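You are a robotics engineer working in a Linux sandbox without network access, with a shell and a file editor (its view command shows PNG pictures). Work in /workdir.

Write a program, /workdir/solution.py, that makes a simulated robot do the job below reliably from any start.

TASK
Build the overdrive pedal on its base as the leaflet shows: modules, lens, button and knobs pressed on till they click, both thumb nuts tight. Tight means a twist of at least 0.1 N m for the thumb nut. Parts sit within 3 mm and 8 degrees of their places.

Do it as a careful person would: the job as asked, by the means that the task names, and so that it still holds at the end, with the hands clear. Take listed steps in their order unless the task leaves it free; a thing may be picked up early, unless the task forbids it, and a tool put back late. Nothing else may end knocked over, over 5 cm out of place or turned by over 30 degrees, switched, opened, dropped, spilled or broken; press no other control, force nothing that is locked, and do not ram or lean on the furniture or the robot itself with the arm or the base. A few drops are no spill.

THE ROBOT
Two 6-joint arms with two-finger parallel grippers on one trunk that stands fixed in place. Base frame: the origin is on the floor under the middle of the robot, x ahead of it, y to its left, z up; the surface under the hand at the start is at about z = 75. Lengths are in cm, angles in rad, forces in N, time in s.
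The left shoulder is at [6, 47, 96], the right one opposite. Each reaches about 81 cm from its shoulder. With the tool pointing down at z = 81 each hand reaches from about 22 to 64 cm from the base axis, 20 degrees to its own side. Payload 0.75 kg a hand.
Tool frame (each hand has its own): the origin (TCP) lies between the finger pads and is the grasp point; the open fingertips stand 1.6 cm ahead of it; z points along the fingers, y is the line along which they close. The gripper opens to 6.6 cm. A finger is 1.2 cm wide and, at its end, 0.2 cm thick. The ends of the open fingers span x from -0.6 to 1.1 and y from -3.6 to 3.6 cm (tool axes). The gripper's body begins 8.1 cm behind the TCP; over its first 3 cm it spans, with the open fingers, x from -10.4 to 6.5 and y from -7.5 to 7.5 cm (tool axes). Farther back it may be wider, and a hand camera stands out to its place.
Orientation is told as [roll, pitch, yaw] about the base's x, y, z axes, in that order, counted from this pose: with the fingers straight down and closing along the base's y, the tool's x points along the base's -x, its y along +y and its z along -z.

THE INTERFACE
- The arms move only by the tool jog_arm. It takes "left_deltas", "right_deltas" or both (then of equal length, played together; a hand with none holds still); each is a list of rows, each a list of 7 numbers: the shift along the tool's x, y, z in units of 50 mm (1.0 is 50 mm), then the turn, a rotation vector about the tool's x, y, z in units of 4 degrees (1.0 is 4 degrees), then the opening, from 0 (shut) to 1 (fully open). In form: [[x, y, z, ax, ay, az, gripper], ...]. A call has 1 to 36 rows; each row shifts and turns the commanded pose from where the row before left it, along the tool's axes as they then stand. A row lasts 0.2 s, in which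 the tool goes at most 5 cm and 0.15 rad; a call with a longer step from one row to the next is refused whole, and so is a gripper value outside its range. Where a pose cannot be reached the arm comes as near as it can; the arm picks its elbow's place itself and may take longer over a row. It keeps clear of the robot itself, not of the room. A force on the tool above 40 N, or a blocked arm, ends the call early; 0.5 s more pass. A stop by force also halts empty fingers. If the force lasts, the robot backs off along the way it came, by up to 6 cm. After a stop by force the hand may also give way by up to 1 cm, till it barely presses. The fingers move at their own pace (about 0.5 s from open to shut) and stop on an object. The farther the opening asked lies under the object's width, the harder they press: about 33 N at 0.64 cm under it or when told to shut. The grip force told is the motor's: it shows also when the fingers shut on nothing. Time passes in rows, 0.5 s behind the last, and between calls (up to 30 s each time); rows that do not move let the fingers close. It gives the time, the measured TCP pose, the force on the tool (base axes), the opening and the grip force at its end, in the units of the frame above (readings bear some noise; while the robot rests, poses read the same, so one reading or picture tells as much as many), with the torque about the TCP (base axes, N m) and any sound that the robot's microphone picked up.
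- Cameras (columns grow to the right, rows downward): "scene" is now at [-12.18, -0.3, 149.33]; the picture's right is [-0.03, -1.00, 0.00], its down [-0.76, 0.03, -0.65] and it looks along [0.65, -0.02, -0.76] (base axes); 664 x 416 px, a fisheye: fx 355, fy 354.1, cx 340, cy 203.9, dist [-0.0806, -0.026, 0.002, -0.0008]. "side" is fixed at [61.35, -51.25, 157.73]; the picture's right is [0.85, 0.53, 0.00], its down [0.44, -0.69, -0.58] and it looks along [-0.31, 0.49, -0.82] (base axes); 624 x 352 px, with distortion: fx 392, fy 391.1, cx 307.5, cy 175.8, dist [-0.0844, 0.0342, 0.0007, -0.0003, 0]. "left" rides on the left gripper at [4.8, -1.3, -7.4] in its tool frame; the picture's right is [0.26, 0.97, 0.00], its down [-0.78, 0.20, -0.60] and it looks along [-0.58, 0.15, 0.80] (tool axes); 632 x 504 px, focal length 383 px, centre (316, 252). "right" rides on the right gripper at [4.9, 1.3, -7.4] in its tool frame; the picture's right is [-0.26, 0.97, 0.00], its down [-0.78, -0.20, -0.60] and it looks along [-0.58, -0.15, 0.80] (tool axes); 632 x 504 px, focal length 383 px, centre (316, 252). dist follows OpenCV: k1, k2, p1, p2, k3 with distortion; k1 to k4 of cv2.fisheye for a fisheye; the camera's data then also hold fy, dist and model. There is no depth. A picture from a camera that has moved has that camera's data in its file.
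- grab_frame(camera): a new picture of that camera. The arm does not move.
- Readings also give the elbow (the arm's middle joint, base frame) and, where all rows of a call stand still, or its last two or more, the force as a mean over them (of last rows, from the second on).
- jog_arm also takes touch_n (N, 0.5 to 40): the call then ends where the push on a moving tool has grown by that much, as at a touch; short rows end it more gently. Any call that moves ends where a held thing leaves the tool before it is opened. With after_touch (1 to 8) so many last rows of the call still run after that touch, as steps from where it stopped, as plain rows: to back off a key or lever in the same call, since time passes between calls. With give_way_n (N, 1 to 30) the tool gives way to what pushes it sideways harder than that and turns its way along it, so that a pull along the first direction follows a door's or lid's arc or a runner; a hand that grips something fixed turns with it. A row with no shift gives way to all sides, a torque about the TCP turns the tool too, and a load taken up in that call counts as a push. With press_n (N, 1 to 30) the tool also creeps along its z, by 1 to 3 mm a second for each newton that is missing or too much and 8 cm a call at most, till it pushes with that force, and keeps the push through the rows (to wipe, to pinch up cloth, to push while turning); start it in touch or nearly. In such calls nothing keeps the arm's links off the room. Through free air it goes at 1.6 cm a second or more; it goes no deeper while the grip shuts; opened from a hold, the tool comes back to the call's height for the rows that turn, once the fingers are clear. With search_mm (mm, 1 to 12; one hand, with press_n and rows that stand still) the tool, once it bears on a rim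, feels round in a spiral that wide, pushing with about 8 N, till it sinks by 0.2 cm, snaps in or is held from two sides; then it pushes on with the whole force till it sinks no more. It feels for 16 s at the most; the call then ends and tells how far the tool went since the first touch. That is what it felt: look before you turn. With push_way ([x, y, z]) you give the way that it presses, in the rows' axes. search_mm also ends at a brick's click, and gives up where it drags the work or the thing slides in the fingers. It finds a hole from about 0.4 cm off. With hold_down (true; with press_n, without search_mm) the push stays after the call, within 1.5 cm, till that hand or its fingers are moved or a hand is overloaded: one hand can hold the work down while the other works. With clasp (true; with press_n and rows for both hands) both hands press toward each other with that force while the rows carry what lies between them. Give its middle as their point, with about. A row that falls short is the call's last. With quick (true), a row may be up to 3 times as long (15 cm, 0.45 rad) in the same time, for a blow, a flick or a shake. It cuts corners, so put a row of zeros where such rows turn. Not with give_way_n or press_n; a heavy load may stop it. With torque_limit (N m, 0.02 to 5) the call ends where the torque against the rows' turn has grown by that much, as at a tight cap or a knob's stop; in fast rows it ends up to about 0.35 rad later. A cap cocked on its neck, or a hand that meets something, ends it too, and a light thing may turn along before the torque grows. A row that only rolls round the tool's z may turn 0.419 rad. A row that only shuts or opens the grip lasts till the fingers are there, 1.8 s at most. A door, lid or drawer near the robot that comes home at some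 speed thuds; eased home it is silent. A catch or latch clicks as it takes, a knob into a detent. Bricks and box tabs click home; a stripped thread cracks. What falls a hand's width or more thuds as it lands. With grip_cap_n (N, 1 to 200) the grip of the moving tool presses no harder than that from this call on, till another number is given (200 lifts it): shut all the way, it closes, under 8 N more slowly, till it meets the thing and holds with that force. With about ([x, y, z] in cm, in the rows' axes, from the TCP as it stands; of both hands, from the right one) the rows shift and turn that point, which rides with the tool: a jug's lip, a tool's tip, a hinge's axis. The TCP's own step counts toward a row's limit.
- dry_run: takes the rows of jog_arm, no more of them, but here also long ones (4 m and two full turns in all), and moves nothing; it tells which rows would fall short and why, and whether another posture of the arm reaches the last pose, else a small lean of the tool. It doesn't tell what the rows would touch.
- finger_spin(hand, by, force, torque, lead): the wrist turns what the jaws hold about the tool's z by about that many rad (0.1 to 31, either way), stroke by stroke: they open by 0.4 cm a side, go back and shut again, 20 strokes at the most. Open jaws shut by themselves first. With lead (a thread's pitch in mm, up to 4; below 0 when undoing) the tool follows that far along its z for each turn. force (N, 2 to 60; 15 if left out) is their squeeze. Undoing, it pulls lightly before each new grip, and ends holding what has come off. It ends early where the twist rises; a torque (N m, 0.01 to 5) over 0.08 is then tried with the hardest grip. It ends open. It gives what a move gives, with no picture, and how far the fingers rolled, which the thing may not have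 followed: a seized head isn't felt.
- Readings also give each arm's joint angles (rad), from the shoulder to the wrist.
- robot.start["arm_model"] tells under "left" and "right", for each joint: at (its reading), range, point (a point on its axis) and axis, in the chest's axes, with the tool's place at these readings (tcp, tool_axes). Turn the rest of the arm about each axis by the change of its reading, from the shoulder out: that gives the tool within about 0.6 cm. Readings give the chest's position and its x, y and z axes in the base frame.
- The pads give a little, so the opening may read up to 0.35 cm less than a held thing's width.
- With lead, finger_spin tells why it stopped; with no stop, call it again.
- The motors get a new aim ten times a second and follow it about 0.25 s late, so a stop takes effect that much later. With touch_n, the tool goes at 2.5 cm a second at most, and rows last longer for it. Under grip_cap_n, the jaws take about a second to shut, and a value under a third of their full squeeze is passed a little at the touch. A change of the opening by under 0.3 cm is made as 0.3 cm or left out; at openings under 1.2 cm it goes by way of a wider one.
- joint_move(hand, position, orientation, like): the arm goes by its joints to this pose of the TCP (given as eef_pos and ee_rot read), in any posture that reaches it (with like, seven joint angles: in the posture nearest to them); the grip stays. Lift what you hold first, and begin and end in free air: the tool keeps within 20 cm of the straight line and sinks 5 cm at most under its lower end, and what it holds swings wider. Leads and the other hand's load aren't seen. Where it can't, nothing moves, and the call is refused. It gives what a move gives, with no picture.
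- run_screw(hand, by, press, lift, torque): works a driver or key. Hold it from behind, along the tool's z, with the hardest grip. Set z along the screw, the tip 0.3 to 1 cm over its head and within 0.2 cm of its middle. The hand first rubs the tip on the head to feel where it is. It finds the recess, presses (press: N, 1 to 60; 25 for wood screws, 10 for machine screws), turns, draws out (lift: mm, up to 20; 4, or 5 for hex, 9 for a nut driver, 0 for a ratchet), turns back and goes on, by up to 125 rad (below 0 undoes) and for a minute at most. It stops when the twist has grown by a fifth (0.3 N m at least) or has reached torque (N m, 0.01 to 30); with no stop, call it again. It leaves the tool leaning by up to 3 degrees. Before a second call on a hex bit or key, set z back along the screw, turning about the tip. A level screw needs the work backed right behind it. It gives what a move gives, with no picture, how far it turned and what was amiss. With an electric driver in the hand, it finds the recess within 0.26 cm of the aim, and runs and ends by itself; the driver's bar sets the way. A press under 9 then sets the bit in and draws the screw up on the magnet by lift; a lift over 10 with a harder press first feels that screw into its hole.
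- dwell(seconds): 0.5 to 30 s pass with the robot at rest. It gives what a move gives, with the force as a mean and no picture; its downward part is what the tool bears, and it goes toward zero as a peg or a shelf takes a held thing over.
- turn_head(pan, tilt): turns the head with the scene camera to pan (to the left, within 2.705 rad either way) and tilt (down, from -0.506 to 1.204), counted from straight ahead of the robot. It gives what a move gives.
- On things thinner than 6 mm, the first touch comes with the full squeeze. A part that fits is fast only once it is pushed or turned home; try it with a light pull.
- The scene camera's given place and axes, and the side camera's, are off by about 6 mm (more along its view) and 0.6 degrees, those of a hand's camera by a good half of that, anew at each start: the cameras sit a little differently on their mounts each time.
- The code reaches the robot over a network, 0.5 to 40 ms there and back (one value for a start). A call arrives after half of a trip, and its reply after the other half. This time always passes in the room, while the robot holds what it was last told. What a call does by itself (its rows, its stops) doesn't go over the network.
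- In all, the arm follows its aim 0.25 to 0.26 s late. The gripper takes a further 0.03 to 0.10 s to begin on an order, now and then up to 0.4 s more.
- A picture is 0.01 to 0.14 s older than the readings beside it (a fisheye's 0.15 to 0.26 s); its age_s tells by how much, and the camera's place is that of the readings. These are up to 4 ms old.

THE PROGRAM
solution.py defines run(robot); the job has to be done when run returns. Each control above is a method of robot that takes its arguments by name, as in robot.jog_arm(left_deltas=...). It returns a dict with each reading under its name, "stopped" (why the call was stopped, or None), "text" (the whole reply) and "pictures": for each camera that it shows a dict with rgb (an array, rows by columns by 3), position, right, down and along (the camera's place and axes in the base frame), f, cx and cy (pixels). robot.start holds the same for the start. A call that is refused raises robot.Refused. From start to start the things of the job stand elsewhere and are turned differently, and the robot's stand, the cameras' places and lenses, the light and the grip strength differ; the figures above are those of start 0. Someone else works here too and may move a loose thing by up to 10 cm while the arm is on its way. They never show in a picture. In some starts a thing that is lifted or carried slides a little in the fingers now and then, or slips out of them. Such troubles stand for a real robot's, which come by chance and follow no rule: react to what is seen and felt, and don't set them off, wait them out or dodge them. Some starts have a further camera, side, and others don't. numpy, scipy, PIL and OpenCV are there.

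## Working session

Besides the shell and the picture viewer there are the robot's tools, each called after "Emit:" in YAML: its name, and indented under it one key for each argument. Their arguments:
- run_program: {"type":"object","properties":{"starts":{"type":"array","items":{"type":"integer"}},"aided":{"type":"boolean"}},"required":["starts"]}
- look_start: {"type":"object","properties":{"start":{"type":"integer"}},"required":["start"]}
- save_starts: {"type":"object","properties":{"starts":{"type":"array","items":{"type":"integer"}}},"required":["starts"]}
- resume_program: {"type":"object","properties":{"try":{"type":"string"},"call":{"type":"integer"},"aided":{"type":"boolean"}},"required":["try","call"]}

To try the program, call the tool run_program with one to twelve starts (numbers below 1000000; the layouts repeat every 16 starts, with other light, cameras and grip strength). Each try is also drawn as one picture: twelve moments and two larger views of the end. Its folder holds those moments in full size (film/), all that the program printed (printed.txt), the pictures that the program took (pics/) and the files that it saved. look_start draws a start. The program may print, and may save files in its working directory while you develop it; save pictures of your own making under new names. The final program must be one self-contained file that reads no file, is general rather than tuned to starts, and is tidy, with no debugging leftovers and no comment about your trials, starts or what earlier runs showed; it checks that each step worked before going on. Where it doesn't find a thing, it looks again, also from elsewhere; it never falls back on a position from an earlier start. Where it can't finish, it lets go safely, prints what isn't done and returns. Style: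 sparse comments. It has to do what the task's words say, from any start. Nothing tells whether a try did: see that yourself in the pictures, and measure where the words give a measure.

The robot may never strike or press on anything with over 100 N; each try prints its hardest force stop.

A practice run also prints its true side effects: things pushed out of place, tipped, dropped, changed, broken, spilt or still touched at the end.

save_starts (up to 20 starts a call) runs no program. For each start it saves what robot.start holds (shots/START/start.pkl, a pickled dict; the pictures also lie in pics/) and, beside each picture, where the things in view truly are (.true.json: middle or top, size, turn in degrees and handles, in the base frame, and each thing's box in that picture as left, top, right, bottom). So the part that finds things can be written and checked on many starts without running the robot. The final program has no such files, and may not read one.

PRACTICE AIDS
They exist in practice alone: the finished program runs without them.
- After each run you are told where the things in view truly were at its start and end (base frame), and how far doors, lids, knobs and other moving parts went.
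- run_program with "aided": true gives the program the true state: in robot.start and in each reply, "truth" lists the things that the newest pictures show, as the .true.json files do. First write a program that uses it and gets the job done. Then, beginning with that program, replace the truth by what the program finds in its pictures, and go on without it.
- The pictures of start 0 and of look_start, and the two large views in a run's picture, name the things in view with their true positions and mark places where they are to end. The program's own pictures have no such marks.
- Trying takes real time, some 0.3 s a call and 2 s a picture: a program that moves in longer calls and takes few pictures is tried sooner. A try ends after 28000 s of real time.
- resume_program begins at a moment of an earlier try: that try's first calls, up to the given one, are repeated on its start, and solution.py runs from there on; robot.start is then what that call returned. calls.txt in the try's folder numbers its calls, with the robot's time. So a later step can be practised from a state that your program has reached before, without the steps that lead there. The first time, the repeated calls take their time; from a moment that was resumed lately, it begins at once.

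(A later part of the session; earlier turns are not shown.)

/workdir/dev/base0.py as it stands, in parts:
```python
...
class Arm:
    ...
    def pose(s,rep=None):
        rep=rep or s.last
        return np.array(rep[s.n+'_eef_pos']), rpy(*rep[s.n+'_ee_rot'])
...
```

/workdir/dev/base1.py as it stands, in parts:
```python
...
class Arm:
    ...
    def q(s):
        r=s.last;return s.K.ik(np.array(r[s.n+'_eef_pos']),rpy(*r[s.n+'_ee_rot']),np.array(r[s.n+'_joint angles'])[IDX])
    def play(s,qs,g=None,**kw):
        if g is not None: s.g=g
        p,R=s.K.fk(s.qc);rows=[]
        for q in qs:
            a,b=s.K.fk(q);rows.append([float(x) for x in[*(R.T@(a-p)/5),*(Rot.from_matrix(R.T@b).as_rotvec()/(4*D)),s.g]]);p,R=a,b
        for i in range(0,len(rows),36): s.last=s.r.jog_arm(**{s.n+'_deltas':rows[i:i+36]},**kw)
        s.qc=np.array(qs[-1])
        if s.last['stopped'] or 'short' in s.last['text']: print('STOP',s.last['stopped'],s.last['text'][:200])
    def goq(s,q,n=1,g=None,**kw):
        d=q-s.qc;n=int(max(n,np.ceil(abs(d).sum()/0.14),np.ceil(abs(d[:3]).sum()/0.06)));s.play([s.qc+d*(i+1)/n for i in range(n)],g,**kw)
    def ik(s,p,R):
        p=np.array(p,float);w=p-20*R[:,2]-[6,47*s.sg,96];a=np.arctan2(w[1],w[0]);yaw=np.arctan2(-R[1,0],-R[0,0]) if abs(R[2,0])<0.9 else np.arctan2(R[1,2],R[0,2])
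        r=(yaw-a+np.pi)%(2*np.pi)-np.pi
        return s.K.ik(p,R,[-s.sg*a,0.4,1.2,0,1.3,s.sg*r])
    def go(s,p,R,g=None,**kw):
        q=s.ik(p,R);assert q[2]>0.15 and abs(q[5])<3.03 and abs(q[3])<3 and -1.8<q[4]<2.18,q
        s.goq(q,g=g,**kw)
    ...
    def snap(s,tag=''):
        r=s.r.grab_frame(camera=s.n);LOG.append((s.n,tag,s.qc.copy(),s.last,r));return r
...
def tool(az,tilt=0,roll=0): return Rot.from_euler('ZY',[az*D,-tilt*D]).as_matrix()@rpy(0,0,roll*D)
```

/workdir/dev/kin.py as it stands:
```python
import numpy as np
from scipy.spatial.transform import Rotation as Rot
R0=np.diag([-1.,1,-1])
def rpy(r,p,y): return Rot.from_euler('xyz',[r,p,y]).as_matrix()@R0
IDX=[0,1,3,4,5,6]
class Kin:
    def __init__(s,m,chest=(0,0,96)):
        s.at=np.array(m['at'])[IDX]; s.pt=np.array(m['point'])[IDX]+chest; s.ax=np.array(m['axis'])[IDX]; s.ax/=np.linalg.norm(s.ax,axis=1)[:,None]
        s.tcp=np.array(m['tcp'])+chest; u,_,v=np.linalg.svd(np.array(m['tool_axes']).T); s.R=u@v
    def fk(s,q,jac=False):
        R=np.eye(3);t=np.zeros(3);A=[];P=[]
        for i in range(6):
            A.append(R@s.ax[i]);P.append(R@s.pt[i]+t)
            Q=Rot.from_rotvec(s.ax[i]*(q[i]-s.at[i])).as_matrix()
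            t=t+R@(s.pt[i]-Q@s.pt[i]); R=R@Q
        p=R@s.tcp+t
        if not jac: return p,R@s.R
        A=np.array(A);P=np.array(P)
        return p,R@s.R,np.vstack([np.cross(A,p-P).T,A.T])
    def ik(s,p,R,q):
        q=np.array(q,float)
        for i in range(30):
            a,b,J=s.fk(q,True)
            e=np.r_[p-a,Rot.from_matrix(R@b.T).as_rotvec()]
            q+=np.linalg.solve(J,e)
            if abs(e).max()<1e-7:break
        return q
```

Emit:
run_program:
  starts: [0]
  aided: true

```text
start 0: the program ran to its end; ended at 406 s after 383 calls; force stops 1, the hardest at 40 N; side effects: none; picture: runs/005_start0/film.png
truly, at the start (base frame, cm): block battery middle [35.0, -25.1, 76.7], turned -85.0 degrees; long spacer middle [34.1, 17.0, 76.8], turned 104.0 degrees; long spacer middle [40.4, 36.5, 76.8], turned 125.0 degrees; pedal circuit board middle [52.0, 5.0, 78.8], turned -90.0 degrees; short spacer middle [37.0, 15.4, 76.7], turned -59.0 degrees; short spacer middle [46.1, 34.3, 76.7], turned -54.0 degrees; pedal cover middle [51.8, 30.5, 78.2], turned -90.0 degrees; tone module middle [53.4, -18.2, 76.5], turned 93.0 degrees; tone module middle [53.8, -21.0, 76.6], turned -96.0 degrees; tone module middle [44.3, -25.2, 76.5], turned 1.0 degrees; thumb nut middle [44.2, -15.0, 76.5], turned -47.0 degrees; thumb nut middle [53.7, -14.7, 76.5], turned 18.0 degrees; lamp lens middle [42.5, -19.2, 76.4], turned -23.0 degrees; foot button middle [44.3, -31.6, 76.5], turned 173.0 degrees; pedal knob middle [49.5, -10.4, 76.8], turned 159.0 degrees; pedal knob middle [48.5, -15.8, 76.8], turned 88.0 degrees
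truly, at the end (base frame, cm): block battery middle [35.0, -25.1, 76.7], turned -85.0 degrees; long spacer middle [34.1, 17.0, 76.8], turned 104.0 degrees; long spacer middle [40.4, 36.5, 76.8], turned 125.0 degrees; pedal circuit board middle [52.0, 5.0, 78.8], turned -90.0 degrees; short spacer middle [37.0, 15.4, 76.7], turned -59.0 degrees; short spacer middle [46.1, 34.3, 76.7], turned -54.0 degrees; pedal cover middle [51.8, 30.5, 78.2], turned -90.0 degrees; tone module middle [53.4, -18.2, 76.5], turned 93.0 degrees; tone module middle [53.8, -21.0, 76.6], turned -96.0 degrees; tone module middle [44.3, -25.2, 76.5], turned 1.0 degrees; thumb nut middle [44.2, -15.0, 76.5], turned -47.0 degrees; thumb nut middle [53.7, -14.7, 76.5], turned 18.0 degrees; lamp lens middle [42.5, -19.2, 76.4], turned -23.0 degrees; foot button middle [44.3, -31.6, 76.5], turned 173.0 degrees; pedal knob middle [49.5, -10.4, 76.8], turned 159.0 degrees; pedal knob middle [48.5, -15.8, 76.8], turned 88.0 degrees
4 55.21 every row is in reach
5 56.16 every row is in reach
6 57.12 every row is in reach
7 58.08 every row is in reach
8 59.05 every row is in reach
9 60.01 every row is in reach
79 [37.3, 4.87, 79.78] [-0.3, -0.1, 0.3] [ -4.  -9. -11.   1.  12.  -6.]
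78 [37.3, 4.89, 78.64] [0.3, -0.2, 1.2] [-4. -8. -9.  1.  9. -6.]
77.5 [37.29, 4.83, 78.24] [0.9, -0.2, 1.8] [ -2.  -9. -10.  -1.  10.  -4.]
77 [37.24, 4.91, 77.65] [-2.5, 2.7, 4.7] [-3. -8. -9.  1. 13. -5.]
76.5 [37.26, 4.89, 77.64] [-2.4, 5.1, 10.8] [ -3. -17.  -9.  -0.  20.  -5.]
76 [37.3, 4.82, 77.64] [-5.0, 7.0, 18.1] [ -3. -26. -12.   0.  29.  -5.]
75.5 [37.32, 4.79, 77.63] [-9.3, 12.9, 24.3] [ -2. -35. -12.  -2.  37.  -3.]
75 [37.33, 4.79, 77.62] [-9.5, 13.4, 27.9] [ -2. -44. -12.  -2.  46.  -3.]
STOP stopped in row 3 (left hand): the force on the tool passed its limit at 40 N (the readings are from after the stop); the commanded pose is now the measured one clock: 394.9
left_eef_pos: [37.43, 4.94, 77.7]
left_ee_rot: [-0.004, -0.007, -0.004]
left_wrist_force: [-0.5, -0.1, -0.1]
left_ft_torque: [0.04, -0.01, -0.02]
left_grip_width: 0.0
left_grasp_force: 0.
74.5 [37.43, 4.94, 77.7] [-0.5, -0.1, -0.1] [ -5. -56. -11.  -4.  59.  -7.]
74 [37.54, 4.75, 77.67] [0.3, -0.3, 0.7] [ -4. -66.  -8.  -3.  54.  -5.]
73.5 [37.55, 4.73, 77.65] [-1.4, 3.4, 7.2] [ -5. -77.  -6.  -2.  61.  -6.]
73 [37.58, 4.7, 77.65] [-3.7, 6.2, 14.7] [ -5. -87.  -3.  -2.  66.  -6.]
74 [37.57, 4.7, 77.66] [0.5, 1.0, 8.3] [ -5. -67.  -6.  -2.  49.  -5.]
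75 [37.38, 4.94, 77.69] [-1.1, 0.5, -1.4] [ -5. -46. -11.  -2.  51.  -6.]
76 [37.17, 5.22, 77.86] [0.0, -1.0, -1.8] [ -4. -29. -13.  -2.  55.  -5.]
77 [37.14, 5.26, 78.79] [0.1, -0.6, -1.1] [ -5. -27. -14.  -2.  55.  -5.]
78 [37.17, 5.21, 79.93] [0.2, -1.4, -1.7] [ -3. -28. -17.  -5.  56.  -3.]
80 [37.13, 5.27, 81.9] [0.8, -0.5, -1.4] [ -4. -27. -18.  -3.  57.  -5.]
```

```bash
cd /workdir; head -7 runs/005_start0/printed.txt; python3 - <<'E'
import pickle,numpy as np
np.set_printoptions(precision=1,suppress=True,linewidth=200)
st,LOG,S=pickle.load(open('runs/005_start0/log.pkl','rb'))
for k in range(0,len(S),14):
    j,n,sg=S[k][:3]; e=np.array([s[4]-s[3] for s in S[k:k+14]])*1e3; q=np.array([s[4] for s in S[k:k+14]])*1e3
    print(j,n,sg,e[:,j],'others moved',np.delete(q[-1]-q[0],j))
E
```

```text
4 55.21 every row is in reach
5 56.16 every row is in reach
6 57.12 every row is in reach
7 58.08 every row is in reach
8 59.05 every row is in reach
9 60.01 every row is in reach
79 [37.3, 4.87, 79.78] [-0.3, -0.1, 0.3] [ -4.  -9. -11.   1.  12.  -6.]
0 1 1 [-2.9 -7.  -7.  -4.6 -6.4 -7.5 -6.7 -7.5 -7.  -7.6 -8.4 -6.2 -5.2 -5.2] others moved [ 7.4  7.8 -0.9 -7.2  1.9]
0 1 -1 [1.  3.9 4.1 5.9 3.5 3.  5.  4.  5.3 5.7 5.4 4.3 4.8 4.7] others moved [-0.2 -5.2  0.   7.4 -1.2]
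0 5 1 [-1.  -6.8 -7.3 -4.9 -6.6 -7.5 -6.5 -7.4 -8.1 -7.9 -6.9 -5.8 -6.3 -5.3] others moved [ 0.4 -1.1  2.1  2.6  5.2]
0 5 -1 [0.7 6.6 4.4 5.5 2.6 3.3 4.4 3.8 4.4 4.6 2.4 4.  3.8 3.3] others moved [ 0.9  3.6  1.1 -2.5 -6.7]
1 1 1 [-11.2  -6.   -7.5 -10.2 -11.7 -12.4  -8.3  -8.   -7.6  -8.8  -8.4  -9.1 -10.6  -9. ] others moved [-1.9 -1.8 -2.8 -0.4  3.8]
1 1 -1 [ 2.6 11.6 13.6 16.8 18.8 19.3 19.9 22.1 20.2 12.7 14.  16.  18.3 19. ] others moved [-0.2 -5.1  2.9  7.7 -2.9]
1 5 1 [  7.6  -5.   -3.9  -5.1  -6.9  -7.6  -5.2  -6.4  -7.3  -9.3 -11.   -7.8  -6.1  -4.8] others moved [-0.5  3.5  0.2 -3.1  1.4]
1 5 -1 [ 7.1 19.7 22.  16.7 17.3 17.3 17.8 18.  17.7 19.4 21.2 17.2 17.7 19.3] others moved [ 0.1 -0.6  1.9  1.5 -2.4]
2 1 1 [-3.4 -6.7 -4.2  0.7 -0.4 -3.8 -1.1 -1.1 -0.7 -2.2 -4.2 -4.  -5.7 -7.4] others moved [ 0.3 -6.6 -1.7  2.5  4.7]
2 1 -1 [ 2.7  7.4  9.8  7.4  2.8  5.3  4.9  1.5  2.7 -3.8 -2.7 -0.4  1.8  1.8] others moved [-1.2 -1.9  0.6  1.8 -3.4]
2 5 1 [-5.2 -4.4 -5.1 -3.3 -3.3  0.1 -2.1 -2.5  0.3 -2.2  1.1 -0.3  0.3  0.7] others moved [ 0.1 -3.2 -0.8 -3.7  0.2]
2 5 -1 [10.4  5.   2.  -1.7  1.6  1.4  3.1  0.8 -0.7  1.6  4.1  3.6  3.2  2.6] others moved [-1.2 -0.6  2.8  8.3 -1.8]
3 1 1 [ 1.2  2.5  0.5  5.7  3.7  1.7 -0.3  5.   3.   0.9  4.1  2.1  0.1 -1.9] others moved [ 1.  -0.6 -1.7 -1.1  5.4]
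3 1 -1 [ 4.1  2.9  7.   6.9  8.9 10.9 12.9 14.9  7.6  9.6 11.6  5.3  7.3  7.3] others moved [-0.3 -0.7 -0.9  4.   1.4]
3 5 1 [ 1.3  2.5  0.5  5.7  3.7  3.7  1.7 -0.2 -2.2  0.8 -1.1 -3.1  0.2 -1.9] others moved [ 1.4  0.6 -6.5  8.4  3.1]
3 5 -1 [ 2.   7.9  9.9  3.7  5.7  7.7  9.7 11.7  4.5  6.5  8.4 10.5  3.2  5.2] others moved [-0.8 -1.6  8.9 -6.8 -6.3]
4 1 1 [-6.9  2.8  0.9 -1.1 -3.1 -5.3 -7.7 -7.1 -7.1 -6.2  0.5 -1.3 -6.  -7.3] others moved [-0.3 -0.1  0.5  3.3 -0.9]
4 1 -1 [-1.5 -6.5 -6.3 -3.3  1.4  3.9 -0.6  1.3  6.1 11.7 11.6  2.5  4.3  6.5] others moved [ 0.5  0.5 -7.5 -0.2  0.4]
4 5 1 [ -3.    3.1   2.4   0.2   2.7   1.3  -3.   -5.7  -2.   -5.2  -7.7  -6.3 -10.  -12.1] others moved [-1.6 -1.8 10.  -0.8  1.7]
4 5 -1 [-6.1 -7.9 -3.2 -3.  -0.8 -5.6 -3.6  0.6  3.5  0.6  2.6  6.8  9.2 -5.9] others moved [-0.1  1.1 -7.4  0.8 -0.5]
5 1 1 [ -5.3  -9.5  -7.5  -9.5  -8.5 -10.5  -7.5  -9.4  -7.2  -9.1  -8.8  -8.1 -10.1  -8.1] others moved [ 0.2 -2.1  3.9 -0.   0.1]
5 1 -1 [-2.1  0.  -2.  -0.   2.   4.   3.   4.   6.2  2.   4.2  6.   3.2  2.2] others moved [ 0.3  1.4 -2.7  0.1  3.4]
5 5 1 [ -3.8 -10.3 -12.5 -14.3 -10.3 -11.3 -11.5 -12.5 -10.5 -12.5  -9.3 -11.5 -13.5 -11.5] others moved [-1.1 -0.1  2.2  2.1 -2.3]
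5 5 -1 [-5.4 -3.  -2.   0.   2.  -1.9  0.1  2.2 -2.8 -0.9  1.3  3.1  0.2  2.4] others moved [ 0.2  0.6 -2.8 -2.1  4.3]
```

```bash
cd /workdir; python3 - <<'E'
import pickle,numpy as np,sys
sys.path.insert(0,'dev');from kin import *
np.set_printoptions(precision=1,suppress=True,linewidth=220)
st,LOG,S=pickle.load(open('runs/005_start0/log.pkl','rb'))
K=Kin(st['arm_model']['left'])
def eul(R): return Rot.from_matrix(R@R0).as_euler('xyz')
for k in list(range(168,196))+list(range(224,252)):
    j,n,sg,qc,q=S[k][:5]; a,b=K.fk(qc);c,d=K.fk(q)
    print(j,'cmd p',(a-[42,14,92])*10,'rpy',eul(b)*1e3,' read p',(c-[42,14,92])*10,'rpy',eul(d)*1e3,' q',(q-S[0][3])*1e3)
E
```

```text
3 cmd p [-0.8 -0.9  0. ] rpy [  -5.8    0.1 -731.6]  read p [-1.  -0.1 -2.7] rpy [  -7.    5. -735.]  q [-7.3  3.6  3.3  7.2 -1.9 -5.1]
3 cmd p [-1.6 -1.7  0. ] rpy [ -11.6    0.1 -730.1]  read p [-1.8 -1.1 -2.5] rpy [ -14.    3. -731.]  q [-7.6  2.2  4.9 14.5 -4.3 -3.2]
3 cmd p [-1.8 -2.   0. ] rpy [ -13.6    0.1 -729.6]  read p [-1.8 -1.1 -2.4] rpy [ -14.    3. -730.]  q [-7.6  2.1  4.8 14.5 -4.  -2.2]
3 cmd p [-2.1 -2.3  0. ] rpy [ -15.5    0.2 -729.1]  read p [-2.7 -2.5 -2.4] rpy [ -21.    3. -728.]  q [-7.1  3.1  3.3 21.7 -3.5 -1.5]
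3 cmd p [-2.3 -2.6  0. ] rpy [ -17.4    0.2 -728.6]  read p [-2.8 -2.5 -2.4] rpy [ -21.    3. -728.]  q [-7.   2.8  3.7 21.7 -3.7 -1.3]
3 cmd p [-2.6 -2.9  0. ] rpy [ -19.4    0.2 -728.1]  read p [-2.7 -2.6 -2.3] rpy [ -21.    3. -728.]  q [-6.9  3.2  2.7 21.7 -3.1 -1.3]
3 cmd p [-2.9 -3.1  0. ] rpy [ -21.3    0.2 -727.6]  read p [-2.7 -2.6 -2.3] rpy [ -21.    3. -728.]  q [-6.9  3.2  2.7 21.7 -3.1 -1.3]
3 cmd p [-3.1 -3.4  0.1] rpy [ -23.3    0.3 -727.1]  read p [-3.5 -3.4 -2.2] rpy [ -28.    4. -726.]  q [-7.5  3.6  1.9 29.  -1.7 -1.6]
3 cmd p [-3.4 -3.7  0.1] rpy [ -25.2    0.3 -726.7]  read p [-3.5 -3.4 -2.1] rpy [ -28.    4. -726.]  q [-7.5  3.5  1.7 29.  -1.4 -1.6]
3 cmd p [-3.6 -4.   0.1] rpy [ -27.1    0.3 -726.2]  read p [-3.5 -3.5 -2.1] rpy [ -28.    4. -726.]  q [-7.3  3.7  1.3 28.9 -1.3 -1.5]
3 cmd p [-3.9 -4.3  0.1] rpy [ -29.1    0.4 -725.7]  read p [-4.3 -4.3 -1.9] rpy [ -33.    4. -724.]  q [-7.1  3.3  1.4 34.1 -1.1 -0.4]
3 cmd p [-4.2 -4.6  0.1] rpy [ -31.     0.4 -725.2]  read p [-4.5 -4.5 -1.8] rpy [ -33.    4. -724.]  q [-6.5  3.1  1.3 34.1 -0.9  0.1]
3 cmd p [-4.4 -4.9  0.1] rpy [ -33.     0.4 -724.7]  read p [-4.5 -4.5 -1.8] rpy [ -33.    4. -724.]  q [-6.5  3.1  1.3 34.1 -0.9  0.1]
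3 cmd p [-4.7 -5.2  0.1] rpy [ -34.9    0.5 -724.2]  read p [-4.3 -4.8 -1.8] rpy [ -33.    2. -724.]  q [-6.3  3.   1.6 34.1 -3.   0.3]
3 cmd p [-3.9 -4.3  0.1] rpy [ -29.1    0.4 -725.7]  read p [-4.2 -4.8 -1.8] rpy [ -33.    2. -724.]  q [-6.5  3.2  1.1 34.1 -2.8  0.1]
3 cmd p [-3.1 -3.4  0.1] rpy [ -23.3    0.3 -727.1]  read p [-3.7 -3.1 -1.8] rpy [ -26.    3. -724.]  q [-6.9  1.2  4.4 26.9 -2.9  1.5]
3 cmd p [-2.9 -3.1  0. ] rpy [ -21.3    0.2 -727.6]  read p [-4.4 -3.  -1.9] rpy [ -28.    9. -724.]  q [-6.9  3.5  1.  29.   4.2  1.1]
3 cmd p [-2.6 -2.9  0. ] rpy [ -19.4    0.2 -728.1]  read p [-4.1 -2.8 -1.8] rpy [ -26.    6. -726.]  q [-6.8  1.6  3.7 26.9  0.4 -0.3]
3 cmd p [-2.3 -2.6  0. ] rpy [ -17.4    0.2 -728.6]  read p [-4.  -2.8 -1.7] rpy [ -26.    6. -726.]  q [-6.9  1.8  3.1 26.9  0.8 -0.5]
3 cmd p [-2.1 -2.3  0. ] rpy [ -15.5    0.2 -729.1]  read p [-3.9 -2.8 -1.7] rpy [ -26.    6. -726.]  q [-7.   2.1  2.6 26.9  1.  -0.6]
3 cmd p [-1.8 -2.   0. ] rpy [ -13.6    0.1 -729.6]  read p [-3.9 -2.9 -1.6] rpy [ -26.    6. -726.]  q [-6.9  2.2  2.  26.9  1.4 -0.4]
3 cmd p [-1.6 -1.7  0. ] rpy [ -11.6    0.1 -730.1]  read p [-3.9 -2.8 -1.3] rpy [ -26.    6. -726.]  q [-7.   1.7  1.9 26.9  2.1 -0.6]
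3 cmd p [-1.3 -1.4  0. ] rpy [  -9.7    0.1 -730.6]  read p [-2.5 -1.9 -1.4] rpy [ -17.    6. -728.]  q [-6.7  3.4 -0.7 17.6  3.2  0.1]
3 cmd p [-1.  -1.1  0. ] rpy [  -7.8    0.1 -731.1]  read p [-2.2 -2.1 -1.4] rpy [ -17.    4. -728.]  q [-6.8  3.2 -0.5 17.6  1.1 -0. ]
3 cmd p [-0.8 -0.9  0. ] rpy [  -5.8    0.1 -731.6]  read p [-2.2 -2.1 -1.4] rpy [ -17.    4. -728.]  q [-6.8  3.2 -0.5 17.6  1.1 -0. ]
3 cmd p [-0.5 -0.6  0. ] rpy [  -3.9    0.  -732.1]  read p [-1.5 -0.6 -1.4] rpy [  -9.    5. -729.]  q [-6.7  2.2  1.1  9.3  1.6  1. ]
3 cmd p [-0.3 -0.3  0. ] rpy [  -1.9    0.  -732.5]  read p [-1.5 -0.6 -1.4] rpy [  -9.    5. -729.]  q [-6.7  2.2  1.1  9.3  1.6  1. ]
3 cmd p [0. 0. 0.] rpy [   0.   -0. -733.]  read p [-1.  -0.5 -1.3] rpy [  -7.    4. -729.]  q [-6.7  2.5  0.3  7.3  1.1  1.5]
4 cmd p [-0.9  0.8  0. ] rpy [   0.1    6.  -733. ]  read p [-0.9  0.  -1.3] rpy [  -2.    3. -735.]  q [-5.6  0.9  2.9  2.1 -0.9 -2.1]
4 cmd p [-1.8  1.6  0. ] rpy [   0.1   12.  -733. ]  read p [-2.8  1.9 -1.3] rpy [  -2.   18. -735.]  q [-5.9  2.1  1.1  2.2 14.8 -2.3]
4 cmd p [-2.1  1.9  0. ] rpy [   0.1   14.  -733. ]  read p [-2.9  1.9 -1.2] rpy [  -2.   18. -735.]  q [-5.7  1.7  1.4  2.2 14.9 -2.2]
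4 cmd p [-2.4  2.2  0. ] rpy [   0.1   16.  -733. ]  read p [-2.9  1.9 -1.2] rpy [  -2.   18. -735.]  q [-5.7  1.7  1.4  2.2 14.9 -2.2]
4 cmd p [-2.7  2.4  0. ] rpy [   0.2   18.  -733. ]  read p [-2.9  1.9 -1.2] rpy [  -2.   18. -735.]  q [-5.7  1.7  1.4  2.2 14.9 -2.2]
4 cmd p [-2.9  2.7  0. ] rpy [   0.2   20.  -733. ]  read p [-2.9  2.  -1.2] rpy [  -2.   18. -735.]  q [-5.9  1.5  1.8  2.2 14.7 -2.3]
4 cmd p [-3.2  3.   0.1] rpy [   0.2   22.  -733. ]  read p [-3.   2.  -1.3] rpy [  -2.   18. -735.]  q [-5.7  1.3  2.4  2.2 14.3 -2.2]
4 cmd p [-3.5  3.2  0.1] rpy [   0.2   24.  -733. ]  read p [-3.1  2.1 -1.3] rpy [  -2.   20. -735.]  q [-5.8  2.2  0.9  2.2 16.9 -2.2]
4 cmd p [-3.8  3.5  0.1] rpy [   0.2   26.  -733. ]  read p [-5.   2.  -1.5] rpy [  -7.   24. -735.]  q [-5.   0.5  4.5  7.4 18.9 -2.7]
4 cmd p [-4.1  3.8  0.1] rpy [   0.2   28.  -733. ]  read p [-5.   2.  -1.5] rpy [  -9.   26. -735.]  q [-5.9  1.9  2.2  9.4 21.8 -3.9]
4 cmd p [-4.4  4.   0.1] rpy [   0.3   30.  -733. ]  read p [-6.   3.9 -1.4] rpy [  -5.   35. -735.]  q [-5.7  1.1  3.4  5.4 30.5 -2.9]
4 cmd p [-4.7  4.3  0.1] rpy [   0.3   32.  -733. ]  read p [-6.   3.9 -1.3] rpy [  -5.   35. -735.]  q [-5.7  1.   3.2  5.4 30.7 -2.9]
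4 cmd p [-5.   4.6  0.1] rpy [   0.3   34.  -733. ]  read p [-5.9  3.9 -1.3] rpy [  -5.   33. -735.]  q [-5.9 -0.1  5.1  5.4 28.  -3. ]
4 cmd p [-5.3  4.9  0.1] rpy [   0.3   36.  -733. ]  read p [-5.7  3.7 -1.3] rpy [  -5.   33. -735.]  q [-5.8  0.9  3.4  5.4 28.7 -3. ]
4 cmd p [-4.4  4.   0.1] rpy [   0.3   30.  -733. ]  read p [-5.7  3.8 -1.3] rpy [  -5.   33. -735.]  q [-6.   0.6  3.8  5.4 28.5 -3.1]
4 cmd p [-3.5  3.2  0.1] rpy [   0.2   24.  -733. ]  read p [-4.9  2.9 -2.6] rpy [  -5.   26. -735.]  q [-5.7  1.1  7.4  5.3 17.5 -2.9]
4 cmd p [-3.2  3.   0.1] rpy [   0.2   22.  -733. ]  read p [-4.9  2.9 -2.7] rpy [  -5.   25. -735.]  q [-5.7  0.5  8.8  5.3 15.7 -2.9]
4 cmd p [-2.9  2.7  0. ] rpy [   0.2   20.  -733. ]  read p [-5.1  3.  -2.7] rpy [  -5.   26. -735.]  q [-5.6  0.4  8.9  5.3 16.7 -2.8]
4 cmd p [-2.7  2.4  0. ] rpy [   0.2   18.  -733. ]  read p [-5.2  3.2 -2.6] rpy [  -5.   28. -735.]  q [-5.8  1.   7.6  5.3 19.4 -2.9]
4 cmd p [-2.4  2.2  0. ] rpy [   0.1   16.  -733. ]  read p [-5.   2.9 -1.7] rpy [  -5.   26. -735.]  q [-5.6 -0.   6.1  5.3 19.9 -2.7]
4 cmd p [-2.1  1.9  0. ] rpy [   0.1   14.  -733. ]  read p [-4.   1.8 -1.6] rpy [  -7.   19. -735.]  q [-6.1  0.1  5.4  7.3 13.4 -3.8]
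4 cmd p [-1.8  1.6  0. ] rpy [   0.1   12.  -733. ]  read p [-4.1  1.9 -1.5] rpy [  -7.   19. -735.]  q [-6.1 -0.4  6.1  7.3 13.3 -3.8]
4 cmd p [-1.5  1.3  0. ] rpy [   0.1   10.  -733. ]  read p [-4.2  2.1 -1.4] rpy [  -7.   21. -735.]  q [-6.3  0.1  4.8  7.3 16.1 -3.9]
4 cmd p [-1.2  1.1  0. ] rpy [   0.1    8.  -733. ]  read p [-3.4  1.3  0.5] rpy [  -7.   18. -735.]  q [-6.2  0.3 -2.1  7.3 19.7 -3.8]
4 cmd p [-0.9  0.8  0. ] rpy [   0.1    6.  -733. ]  read p [-2.9  1.4  0.5] rpy [  -5.   16. -735.]  q [-6.2 -0.  -1.5  5.2 17.6 -3.4]
4 cmd p [-0.6  0.5  0. ] rpy [   0.    4. -733.]  read p [-1.1 -0.7  0.5] rpy [  -5.    4. -735.]  q [-5.5  1.2 -3.7  5.2  6.5 -2.7]
4 cmd p [-0.3  0.3  0. ] rpy [   0.    2. -733.]  read p [-1.2 -0.7  0.5] rpy [  -5.    4. -735.]  q [-5.3  0.9 -3.2  5.2  6.3 -2.5]
4 cmd p [0. 0. 0.] rpy [   0.   -0. -733.]  read p [-1.1 -0.7  0.5] rpy [  -5.    4. -735.]  q [-5.5  1.2 -3.7  5.2  6.5 -2.7]
```

```bash
cd /workdir; python3 - <<'E'
import pickle,numpy as np,sys
sys.path.insert(0,'dev');from kin import *
np.set_printoptions(precision=2,suppress=True,linewidth=220)
st,LOG,S=pickle.load(open('runs/005_start0/log.pkl','rb'))
K=Kin(st['arm_model']['left'])
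def eul(R): return Rot.from_matrix(R@R0).as_euler('xyz')
C=[K.fk(s[3]) for s in S];Q=np.array([s[4] for s in S]);QC=np.array([s[3] for s in S])
JI=[np.linalg.inv(K.fk(s[3],True)[2]) for s in S]
E=np.array([eul(c[1]) for c in C]);P=np.array([c[0] for c in C])
def score(aim):
    out=[]
    for j in range(6):
        best=9e9
        for b in (0,1,2,3,4,5,6,8,10,13,15):
            y=aim[0,j];o=[]
            for a in aim[:,j]:
                y=min(max(y,a-b*1e-3),a+b*1e-3);o.append(y)
            e=np.std(np.array(o)[14:]-Q[14:,j])*1e3
            if e<best:best=e;bb=b
        out.append((round(best,2).item(),bb))
    return out
print('plain',score(QC))
for ps,rs in((0.1,0),(0,0.01),(0.1,0.01),(0.1,0.001),(0.05,0)):
    dp=np.round(P/ps)*ps-P if ps else P*0
    de=np.round(E/rs)*rs if rs else E
    aim=QC+np.array([JI[i]@np.r_[dp[i],Rot.from_matrix(rpy(*de[i])@C[i][1].T).as_rotvec()] for i in range(len(S))])
    print(ps,rs,score(aim))
for pt,rt in((0.1,0.01),(0.05,0.01),(0.1,0.005),(0.08,0.01),(0.15,0.01)):
    a=QC[0];aim=[]
    for i in range(len(S)):
        e=np.linalg.inv(JI[i])@(QC[i]-a)
        if np.linalg.norm(e[:3])>pt or np.linalg.norm(e[3:])>rt: a=QC[i]
        aim.append(a)
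    print('tol',pt,rt,score(np.array(aim)))
E
```

```text
plain [(1.62, 3), (5.43, 6), (3.03, 2), (1.77, 2), (3.76, 0), (2.47, 6)]
0.1 0 [(1.31, 4), (4.89, 6), (3.05, 3), (1.77, 2), (3.8, 0), (2.5, 6)]
0 0.01 [(1.36, 4), (4.96, 8), (3.62, 3), (2.03, 2), (4.43, 5), (2.49, 6)]
0.1 0.01 [(1.17, 4), (4.32, 8), (3.38, 4), (2.03, 2), (4.27, 5), (2.52, 6)]
0.1 0.001 [(1.26, 4), (4.88, 6), (3.05, 3), (1.75, 2), (3.82, 0), (2.5, 6)]
0.05 0 [(1.5, 3), (5.15, 6), (3.02, 3), (1.77, 2), (3.8, 1), (2.5, 6)]
tol 0.1 0.01 [(1.46, 3), (5.25, 5), (3.06, 2), (1.78, 1), (3.67, 0), (2.84, 2)]
tol 0.05 0.01 [(1.62, 3), (5.43, 6), (3.03, 2), (1.73, 1), (3.69, 0), (2.84, 2)]
tol 0.1 0.005 [(1.46, 3), (5.25, 5), (3.06, 2), (1.78, 1), (3.67, 0), (2.55, 4)]
tol 0.08 0.01 [(1.62, 3), (5.43, 6), (3.06, 2), (1.78, 1), (3.67, 0), (2.84, 2)]
tol 0.15 0.01 [(1.46, 3), (5.25, 5), (3.06, 2), (1.98, 1), (3.73, 0), (2.84, 2)]
```

```bash
cd /workdir; cat dev/kin.py dev/base1.py > solution.py; cat >> solution.py <<'E'
def run(robot):
    L=Arm(robot,'left');S=[]
    L.go([42,14,92],tool(0))
    def step(tag,row):
        L.last=robot.jog_arm(left_deltas=[row+[1]]);S.append((tag,row,L.last['left_eef_pos'],L.last['left_ee_rot'],L.last['left_joint angles']))
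    for ax in (0,1,2):
        r=[0.]*6;r[ax]=0.3;step('pre',r)
        for i in range(40):
            r=[0.]*6;r[ax]=0.004;step(ax,r)
    for ax in (3,5):
        r=[0.]*6;r[ax]=0.4;step('pre',r)
        for i in range(30):
            r=[0.]*6;r[ax]=0.001/(4*D);step(ax,r)
    for i in range(8): step('zero',[0.]*6)
    pickle.dump((robot.start,S),open('log.pkl','wb'))
E
```

```text
(no output)
```

Emit:
run_program:
  starts: [0]
  aided: true

```text
start 0: the program ran to its end; ended at 139 s after 194 calls; force stops 0; side effects: none; picture: runs/006_start0/film.png
truly, at the start (base frame, cm): block battery middle [35.0, -25.1, 76.7], turned -85.0 degrees; long spacer middle [34.1, 17.0, 76.8], turned 104.0 degrees; long spacer middle [40.4, 36.5, 76.8], turned 125.0 degrees; pedal circuit board middle [52.0, 5.0, 78.8], turned -90.0 degrees; short spacer middle [37.0, 15.4, 76.7], turned -59.0 degrees; short spacer middle [46.1, 34.3, 76.7], turned -54.0 degrees; pedal cover middle [51.8, 30.5, 78.2], turned -90.0 degrees; tone module middle [53.4, -18.2, 76.5], turned 93.0 degrees; tone module middle [53.8, -21.0, 76.6], turned -96.0 degrees; tone module middle [44.3, -25.2, 76.5], turned 1.0 degrees; thumb nut middle [44.2, -15.0, 76.5], turned -47.0 degrees; thumb nut middle [53.7, -14.7, 76.5], turned 18.0 degrees; lamp lens middle [42.5, -19.2, 76.4], turned -23.0 degrees; foot button middle [44.3, -31.6, 76.5], turned 173.0 degrees; pedal knob middle [49.5, -10.4, 76.8], turned 159.0 degrees; pedal knob middle [48.5, -15.8, 76.8], turned 88.0 degrees
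truly, at the end (base frame, cm): block battery middle [35.0, -25.1, 76.7], turned -85.0 degrees; long spacer middle [34.1, 17.0, 76.8], turned 104.0 degrees; long spacer middle [40.4, 36.5, 76.8], turned 125.0 degrees; pedal circuit board middle [52.0, 5.0, 78.8], turned -90.0 degrees; short spacer middle [37.0, 15.4, 76.7], turned -59.0 degrees; short spacer middle [46.1, 34.3, 76.7], turned -54.0 degrees; pedal cover middle [51.8, 30.5, 78.2], turned -90.0 degrees; tone module middle [53.4, -18.2, 76.5], turned 93.0 degrees; tone module middle [53.8, -21.0, 76.6], turned -96.0 degrees; tone module middle [44.3, -25.2, 76.5], turned 1.0 degrees; thumb nut middle [44.2, -15.0, 76.5], turned -47.0 degrees; thumb nut middle [53.7, -14.7, 76.5], turned 18.0 degrees; lamp lens middle [42.5, -19.2, 76.4], turned -23.0 degrees; foot button middle [44.3, -31.6, 76.5], turned 173.0 degrees; pedal knob middle [49.5, -10.4, 76.8], turned 159.0 degrees; pedal knob middle [48.5, -15.8, 76.8], turned 88.0 degrees
```

```bash
cd /workdir; python3 - <<'E'
import pickle,numpy as np
np.set_printoptions(linewidth=250)
st,S=pickle.load(open('runs/006_start0/log.pkl','rb'))
for tag in (0,1,2,3,5,'zero'):
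    s=[x for x in S if x[0]==tag]
    a=np.array([np.r_[np.array(x[2])*100,np.array(x[3])*1000] for x in s]);a=np.round(a-a[0]).astype(int)
    print(tag)
    for r in a.T: print('  ',' '.join('%3d'%v for v in r))
E
```

```text
0
     0   0  -6 -11 -11 -12 -12 -16 -15 -27 -28 -28 -29 -31 -34 -34 -35 -35 -36 -37 -42 -45 -45 -46 -47 -48 -60 -62 -62 -64 -65 -66 -67 -67 -69 -77 -77 -78 -79 -80
     0   0  -5 -10 -10 -13 -13 -17 -18 -10 -10 -11 -11 -13 -16 -16 -16 -17 -17 -19 -23 -23 -23 -23 -23 -23 -14 -15 -15 -26 -26 -26 -27 -27 -28 -22 -22 -22 -22 -19
     0   3   5   5   6   7   8   8   9   8   8   6   6   6   7   8   8   9   9   8   9  11  12  12  13  13   0   0   1   5   6   6   7   7   7  -5   1   1   2  10
     0   0   0   0   0   0   0  -1  -1   0   0  -1  -1  -1  -1  -1  -1  -1  -1  -1  -1  -1  -1  -1  -1  -1   0   0   0  -1  -1  -1  -1  -1  -1   0   0   0   0  -1
     0   0   0   0   0   0   0  -2  -2   0   0  -2  -2  -2  -2  -2  -2  -2  -2  -2  -2  -2  -2  -2  -2  -2   0   0   0   0   0  -2  -2  -2  -2   0   0   0   0  -2
     0   2   2   2   2   2   2   2   2   2   2   2   2   2   2   2   2   2   2   2   2   2   2   2   2   2   2   2   2   2   2   2   2   2   2   2   2   2   2   2
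1
     0  -3  -5  -5  -5  -2  -5  -4  -4  -1  -2  -5  -3  -2   2   3   3   3   3   2   3   3   3   3   0  -1  -1  -1   3   3   2   2   2   0  -4  -4  -5  -5  -5  -2
     0   4   7   8   8  10  14  16  17  19  20  31  33  35  43  45  45  46  47  48  48  48  49  50  52  56  57  58  65  66  66  67  68  69  73  74  78  79  79  87
     0  -5 -10 -10  -9  -9 -14 -13 -13 -12  -9 -10 -10  -9  -6  -5  -5  -4  -4  -4   1   1   2   2  -4  -6  -6  -5  -5  -5  -5  -4  -4 -11 -10 -10  -8  -8  -7  -7
     0   0   0   0   0  -1   0   0   0  -1  -1  -1  -1  -1  -1  -1  -1  -1  -1  -1  -1  -1  -1  -1  -1  -1  -1  -1  -1  -1  -1  -1  -1  -1  -1  -1  -1  -1  -1  -1
     0   0   0   0   0   0   0   0   0   0  -2   0   0   0   0   0  -2  -2   0   0   0   0   0   0   0   0   0   0   0   0   0   0   0   0   0   0   0   0   0   0
     0   0   0   0   0   0   0   0   0   0   0   0   0   0   0   0   0   0   0   0   0   0   0   0   0   0   0   0   0   0   0   0   0   0   0   0   0   0   0   0
2
     0   0   0  -1  -3  -3  -2  -2  -2  -2  -3   0   1   3  -1  -2  -2  -4  -4  -5  -5  -5  -7  -5  -5  -5  -5  -5  -2   1   1   0   1   1   1   0   0   1   0   0
     0   0   1   2   2   3   2   2   3   4   7   5   0  -1   2   3   4   6   7   8   9   8  10   8   8   9   9   9   9   7   8   9   7   7   8   8   8   6   7   7
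     0  -1  -2  -3  -3  -4  -5  -6  -7  -8 -11 -16 -18 -20 -24 -26 -27 -34 -35 -37 -38 -39 -40 -41 -42 -44 -45 -45 -48 -49 -50 -52 -59 -61 -62 -63 -64 -65 -66 -67
     0   0   0   0   0   0   0   0   0   0   0  -2  -2  -2  -2  -2  -2  -2  -2   0   0   0   0  -2  -2  -2  -2  -2   0  -2  -2  -2  -2  -2  -2  -2  -2  -2  -2  -2
     0   0   0   0   1   1   0   0   0   1   1  -2   0  -2  -2   0   0   0   0   0   0   0   0   0   0   0   0   0   0  -2  -2   0   0   0   0   0   0   0   0   0
     0   0   0   0   0   0   0   0   0  -2  -2   0   0   0   0   0   0   0   0   0   0   0   0   0   0   0   0   0   0   0   0   0   0   0   0   0   0   0   0   0
3
     0  -8  -8  -8  -9 -15 -15 -15 -15 -16 -17 -16 -16 -10 -11 -11 -11 -11 -12 -13 -13 -13 -13 -13 -13 -14 -14 -14 -14 -14
     0   7   8   9   9   7   8   9  10   8   8   9   9   1   1   2   3   4   3   4   5   5   6  -1  -1   1   1   2   2   3
     0  -8  -9  -9  -9 -18 -18 -18 -18 -24 -24 -23 -23 -26 -26 -26 -26 -26 -26 -27 -27 -27 -27 -40 -40 -43 -43 -42 -42 -42
     0   2   2   2   2  -4  -4  -4  -4  -5  -5  -5  -5 -11 -11 -11 -11 -11 -16 -16 -16 -16 -16 -22 -22 -22 -22 -22 -22 -23
     0   1   1   1   3   7   7   7   7   7   7   7   7   3   3   3   3   3   7   9   9   9   9   5   5   5   5   5   5   5
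     0   0   0   1   1  -1  -1  -1  -1  -1  -1  -1  -1   0   0   0   0   0  -2  -2  -2  -2  -2  -1  -1  -1  -1   1   1   1
5
     0   2   2   2   0   0   0  -2  -2  -2  -2  -2  -1  -1   0   0   1   1   1   1   2   2   2   3   1   1   1   1   0   0
     0   3   4   4   6   7   7   8   9   9   9   9   9   9  10  10  12  12  12  13  13  13  13  14  16  17  17  17  17  17
     0   0   0  -2  -4  -4  -3  -2  -1   0   1   2   3   3   6   7   8   8   8   9  10  10  11  11  12  12  12  13  13  13
     0   0   0   0   0   0   0   3   3   3   3   3   3   3   3   3   2   2   2   2   2   2   2   2   2   2   2   2   2   2
     0   0   0   0   0   0   0   0   0   0   0   0   0   0   0   0  -1  -1  -1  -1  -1  -1  -1  -1  -1  -1  -1  -1  -1  -1
     0   0   0   0   0   0   0  -7  -7  -7  -7  -7  -7  -7  -7  -7 -11 -14 -14 -14 -14 -14 -14 -17 -17 -17 -17 -17 -17 -17
zero
     0   0   0   0   0  -1  -7  -1
     0   0   0   0   0   0  -1  -9
     0   0   0   1   1   2   2   4
     0   0   0   0   0   0   1  -5
     0  -2  -2  -2  -2  -2   1  -2
     0   0   0   0   0   0  -9 -12
```

```bash
cd /workdir; cat dev/kin.py dev/base1.py > solution.py; cat >> solution.py <<'E'
def run(robot):
    L=Arm(robot,'left');S=[];rng=np.random.default_rng(0)
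    R=tool(-42,8);p0=np.array([43,12,90.])
    L.go(p0,R)
    for mode in range(4):
        for i in range(14):
            p=p0+rng.uniform(-.2,.2,3);q=L.ik(p,R)
            back=np.array([.02,-.04,-.03,.015,.02,.02])
            up=L.ik(p+[0,0,1.0],R)
            if mode<2: L.play([q+back]+[q+back]+[q+back*(1-(k+1)/(1+2*mode)) for k in range(1+2*mode)])
            else: L.play([up+back,up+back,up]+[up+(q-up)*(k+1)/(mode*2-3) for k in range(mode*2-3)])
            a=L.q()
            q2=L.ik(p-[0,0,0.4],R);L.play([q2]);b=L.q()
            S.append((mode,q,a,q2,b))
    pickle.dump((robot.start,S),open('log.pkl','wb'))
E
```

```text
(no output)
```

Emit:
run_program:
  starts: [0]
  aided: true

```text
start 0: the program ran to its end; ended at 123 s after 113 calls; force stops 0; side effects: none; picture: runs/007_start0/film.png
truly, at the start (base frame, cm): block battery middle [35.0, -25.1, 76.7], turned -85.0 degrees; long spacer middle [34.1, 17.0, 76.8], turned 104.0 degrees; long spacer middle [40.4, 36.5, 76.8], turned 125.0 degrees; pedal circuit board middle [52.0, 5.0, 78.8], turned -90.0 degrees; short spacer middle [37.0, 15.4, 76.7], turned -59.0 degrees; short spacer middle [46.1, 34.3, 76.7], turned -54.0 degrees; pedal cover middle [51.8, 30.5, 78.2], turned -90.0 degrees; tone module middle [53.4, -18.2, 76.5], turned 93.0 degrees; tone module middle [53.8, -21.0, 76.6], turned -96.0 degrees; tone module middle [44.3, -25.2, 76.5], turned 1.0 degrees; thumb nut middle [44.2, -15.0, 76.5], turned -47.0 degrees; thumb nut middle [53.7, -14.7, 76.5], turned 18.0 degrees; lamp lens middle [42.5, -19.2, 76.4], turned -23.0 degrees; foot button middle [44.3, -31.6, 76.5], turned 173.0 degrees; pedal knob middle [49.5, -10.4, 76.8], turned 159.0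 degrees; pedal knob middle [48.5, -15.8, 76.8], turned 88.0 degrees
truly, at the end (base frame, cm): block battery middle [35.0, -25.1, 76.7], turned -85.0 degrees; long spacer middle [34.1, 17.0, 76.8], turned 104.0 degrees; long spacer middle [40.4, 36.5, 76.8], turned 125.0 degrees; pedal circuit board middle [52.0, 5.0, 78.8], turned -90.0 degrees; short spacer middle [37.0, 15.4, 76.7], turned -59.0 degrees; short spacer middle [46.1, 34.3, 76.7], turned -54.0 degrees; pedal cover middle [51.8, 30.5, 78.2], turned -90.0 degrees; tone module middle [53.4, -18.2, 76.5], turned 93.0 degrees; tone module middle [53.8, -21.0, 76.6], turned -96.0 degrees; tone module middle [44.3, -25.2, 76.5], turned 1.0 degrees; thumb nut middle [44.2, -15.0, 76.5], turned -47.0 degrees; thumb nut middle [53.7, -14.7, 76.5], turned 18.0 degrees; lamp lens middle [42.5, -19.2, 76.4], turned -23.0 degrees; foot button middle [44.3, -31.6, 76.5], turned 173.0 degrees; pedal knob middle [49.5, -10.4, 76.8], turned 159.0 degrees; pedal knob middle [48.5, -15.8, 76.8], turned 88.0 degrees
```

```bash
cd /workdir; python3 - <<'E'
import pickle,numpy as np,sys
sys.path.insert(0,'dev');from kin import *
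np.set_printoptions(precision=2,suppress=True,linewidth=220)
st,S=pickle.load(open('runs/007_start0/log.pkl','rb'))
K=Kin(st['arm_model']['left'])
for m in range(4):
    s=[x for x in S if x[0]==m]
    e=np.array([K.fk(x[2])[0]-K.fk(x[1])[0] for x in s])*10;d=np.array([K.fk(x[4])[0]-K.fk(x[2])[0] for x in s])*10
    j=np.array([x[2]-x[1] for x in s])*1e3
    print(m,'err',e.mean(0),e.std(0),'drop',d.mean(0),d.std(0),'joint',j.mean(0),j.std(0))
E
```

```text
0 err [-1.29 -4.23  6.  ] [2.04 1.44 1.27] drop [ 0.5   0.81 -4.49] [0.69 0.56 0.73] joint [ 5.05 -7.31 -7.53  7.68  3.11  2.48] [ 3.71  7.25 11.82  2.16  6.76  2.95]
1 err [-1.95 -3.4   5.24] [0.89 0.52 0.87] drop [ 0.19  0.22 -3.95] [0.38 0.4  0.57] joint [  5.08 -10.21   0.05   6.8   -1.84   2.81] [1.94 2.68 4.79 2.34 4.42 2.71]
2 err [-2.41 -2.72  4.69] [0.97 1.6  1.32] drop [ 0.09  0.06 -4.11] [0.42 0.47 0.68] joint [  4.29 -10.08   1.41   8.13   0.14   2.73] [3.26 4.27 7.44 2.41 4.93 3.31]
3 err [-2.96 -2.43  3.83] [1.03 0.73 0.77] drop [ 0.24  0.06 -3.64] [0.36 0.36 0.59] joint [  5.05 -11.24   6.4    6.89  -3.81   2.05] [2.58 1.74 3.03 2.41 2.48 2.25]
```

```bash
cd /workdir
cat dev/kin.py dev/base1.py > solution.py; cat >> solution.py <<'E'
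def run(robot):
    L=Arm(robot,'left');R=Arm(robot,'right')
    def both(tag):
        r=robot.grab_frame(camera='right');LOG.append(('right',tag,None,LAST(),r))
    def LAST(): return max((L.last,R.last),key=lambda r:r['clock'])
    R.go([28,-16,96],tool(60,58))
    for g in (1,0.2):
        for roll in range(-150,151,50):
            L.go([40,10,86],tool(-47,0,roll),g=g); L.goq(L.qc); both('hand%.1f'%g)
    L.go([30,30,95],tool(-30),g=1)
    T=robot.start['truth']
    def view(A,c,az,tilt,roll,d):
        Rm=tool(az,tilt,roll);ca=Rm@np.array([-0.58,0.15*A.sg,0.8]);p=np.array(c)-ca*d-Rm@np.array([4.8,-1.3*A.sg,-7.4])
        A.go(p+[0,0,4],Rm);A.go(p,Rm);A.snap('part');A.go(p+[0,0,4],Rm)
    R.go([34,-25,95],tool(30))
    for c in ([44.3,-25.2,76.5],[35,-25,76.7],[53.5,-19.5,76.5],[46,-16,76.5]):
        for tilt,roll in ((25,0),(0,75),(0,-75),(0,160)):
            if c[0]>50 and roll: continue
            view(R,c,28,tilt,roll,14)
    R.go([30,-30,95],tool(30))
    for c in ([52,5,78],[52,11,78],[52,-1,78]): view(L,c,-45,25,20,16)
    for c,roll in (([51.8,30.5,80],20),([51.8,24,80],60),([51.8,36,80],-30),([37,15.4,77],0),([42.7,14.5,80],0)): view(L,c,-20,15,roll,15)
    for c,az in (([62,45,82],0),([62,25,82],-20),([45,58,80],15)): view(L,c,az,15,0,35)
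    pickle.dump((robot.start,LOG),open('log.pkl','wb'))
E
```

```text
(no output)
```

Emit:
run_program:
  starts: [0]
  aided: true

```text
start 0: the program crashed; ended at 116 s after 64 calls; force stops 0; side effects: none; picture: runs/008_start0/film.png
truly, at the start (base frame, cm): block battery middle [35.0, -25.1, 76.7], turned -85.0 degrees; long spacer middle [34.1, 17.0, 76.8], turned 104.0 degrees; long spacer middle [40.4, 36.5, 76.8], turned 125.0 degrees; pedal circuit board middle [52.0, 5.0, 78.8], turned -90.0 degrees; short spacer middle [37.0, 15.4, 76.7], turned -59.0 degrees; short spacer middle [46.1, 34.3, 76.7], turned -54.0 degrees; pedal cover middle [51.8, 30.5, 78.2], turned -90.0 degrees; tone module middle [53.4, -18.2, 76.5], turned 93.0 degrees; tone module middle [53.8, -21.0, 76.6], turned -96.0 degrees; tone module middle [44.3, -25.2, 76.5], turned 1.0 degrees; thumb nut middle [44.2, -15.0, 76.5], turned -47.0 degrees; thumb nut middle [53.7, -14.7, 76.5], turned 18.0 degrees; lamp lens middle [42.5, -19.2, 76.4], turned -23.0 degrees; foot button middle [44.3, -31.6, 76.5], turned 173.0 degrees; pedal knob middle [49.5, -10.4, 76.8], turned 159.0 degrees; pedal knob middle [48.5, -15.8, 76.8], turned 88.0 degrees
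truly, at the end (base frame, cm): block battery middle [35.0, -25.1, 76.7], turned -85.0 degrees; long spacer middle [34.1, 17.0, 76.8], turned 104.0 degrees; long spacer middle [40.4, 36.5, 76.8], turned 125.0 degrees; pedal circuit board middle [52.0, 5.0, 78.8], turned -90.0 degrees; short spacer middle [37.0, 15.4, 76.7], turned -59.0 degrees; short spacer middle [46.1, 34.3, 76.7], turned -54.0 degrees; pedal cover middle [51.8, 30.5, 78.2], turned -90.0 degrees; tone module middle [53.4, -18.2, 76.5], turned 93.0 degrees; tone module middle [53.8, -21.0, 76.6], turned -96.0 degrees; tone module middle [44.3, -25.2, 76.5], turned 1.0 degrees; thumb nut middle [44.2, -15.0, 76.5], turned -47.0 degrees; thumb nut middle [53.7, -14.7, 76.5], turned 18.0 degrees; lamp lens middle [42.5, -19.2, 76.4], turned -23.0 degrees; foot button middle [44.3, -31.6, 76.5], turned 173.0 degrees; pedal knob middle [49.5, -10.4, 76.8], turned 159.0 degrees; pedal knob middle [48.5, -15.8, 76.8], turned 88.0 degrees
Traceback (most recent call last):
  File "solution.py", line 76, in run
    view(R,c,28,tilt,roll,14)
    ~~~~^^^^^^^^^^^^^^^^^^^^^
  File "solution.py", line 71, in view
    A.go(p+[0,0,4],Rm);A.go(p,Rm);A.snap('part');A.go(p+[0,0,4],Rm)
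    ~~~~^^^^^^^^^^^^^^
  File "solution.py", line 50, in go
    q=s.ik(p,R);assert q[2]>0.15 and abs(q[5])<3.03 and abs(q[3])<3 and -1.8<q[4]<2.18,q
                       ^^^^^^^^^^^^^^^^^^^^^^^^^^^^^^^^^^^^^^^^^^^^^^^^^^^^^^^^^^^^^^^
AssertionError: [ 47.89377993  -6.71324302   4.16249719  -0.60803326 -19.0560401
 -71.40324315]
```

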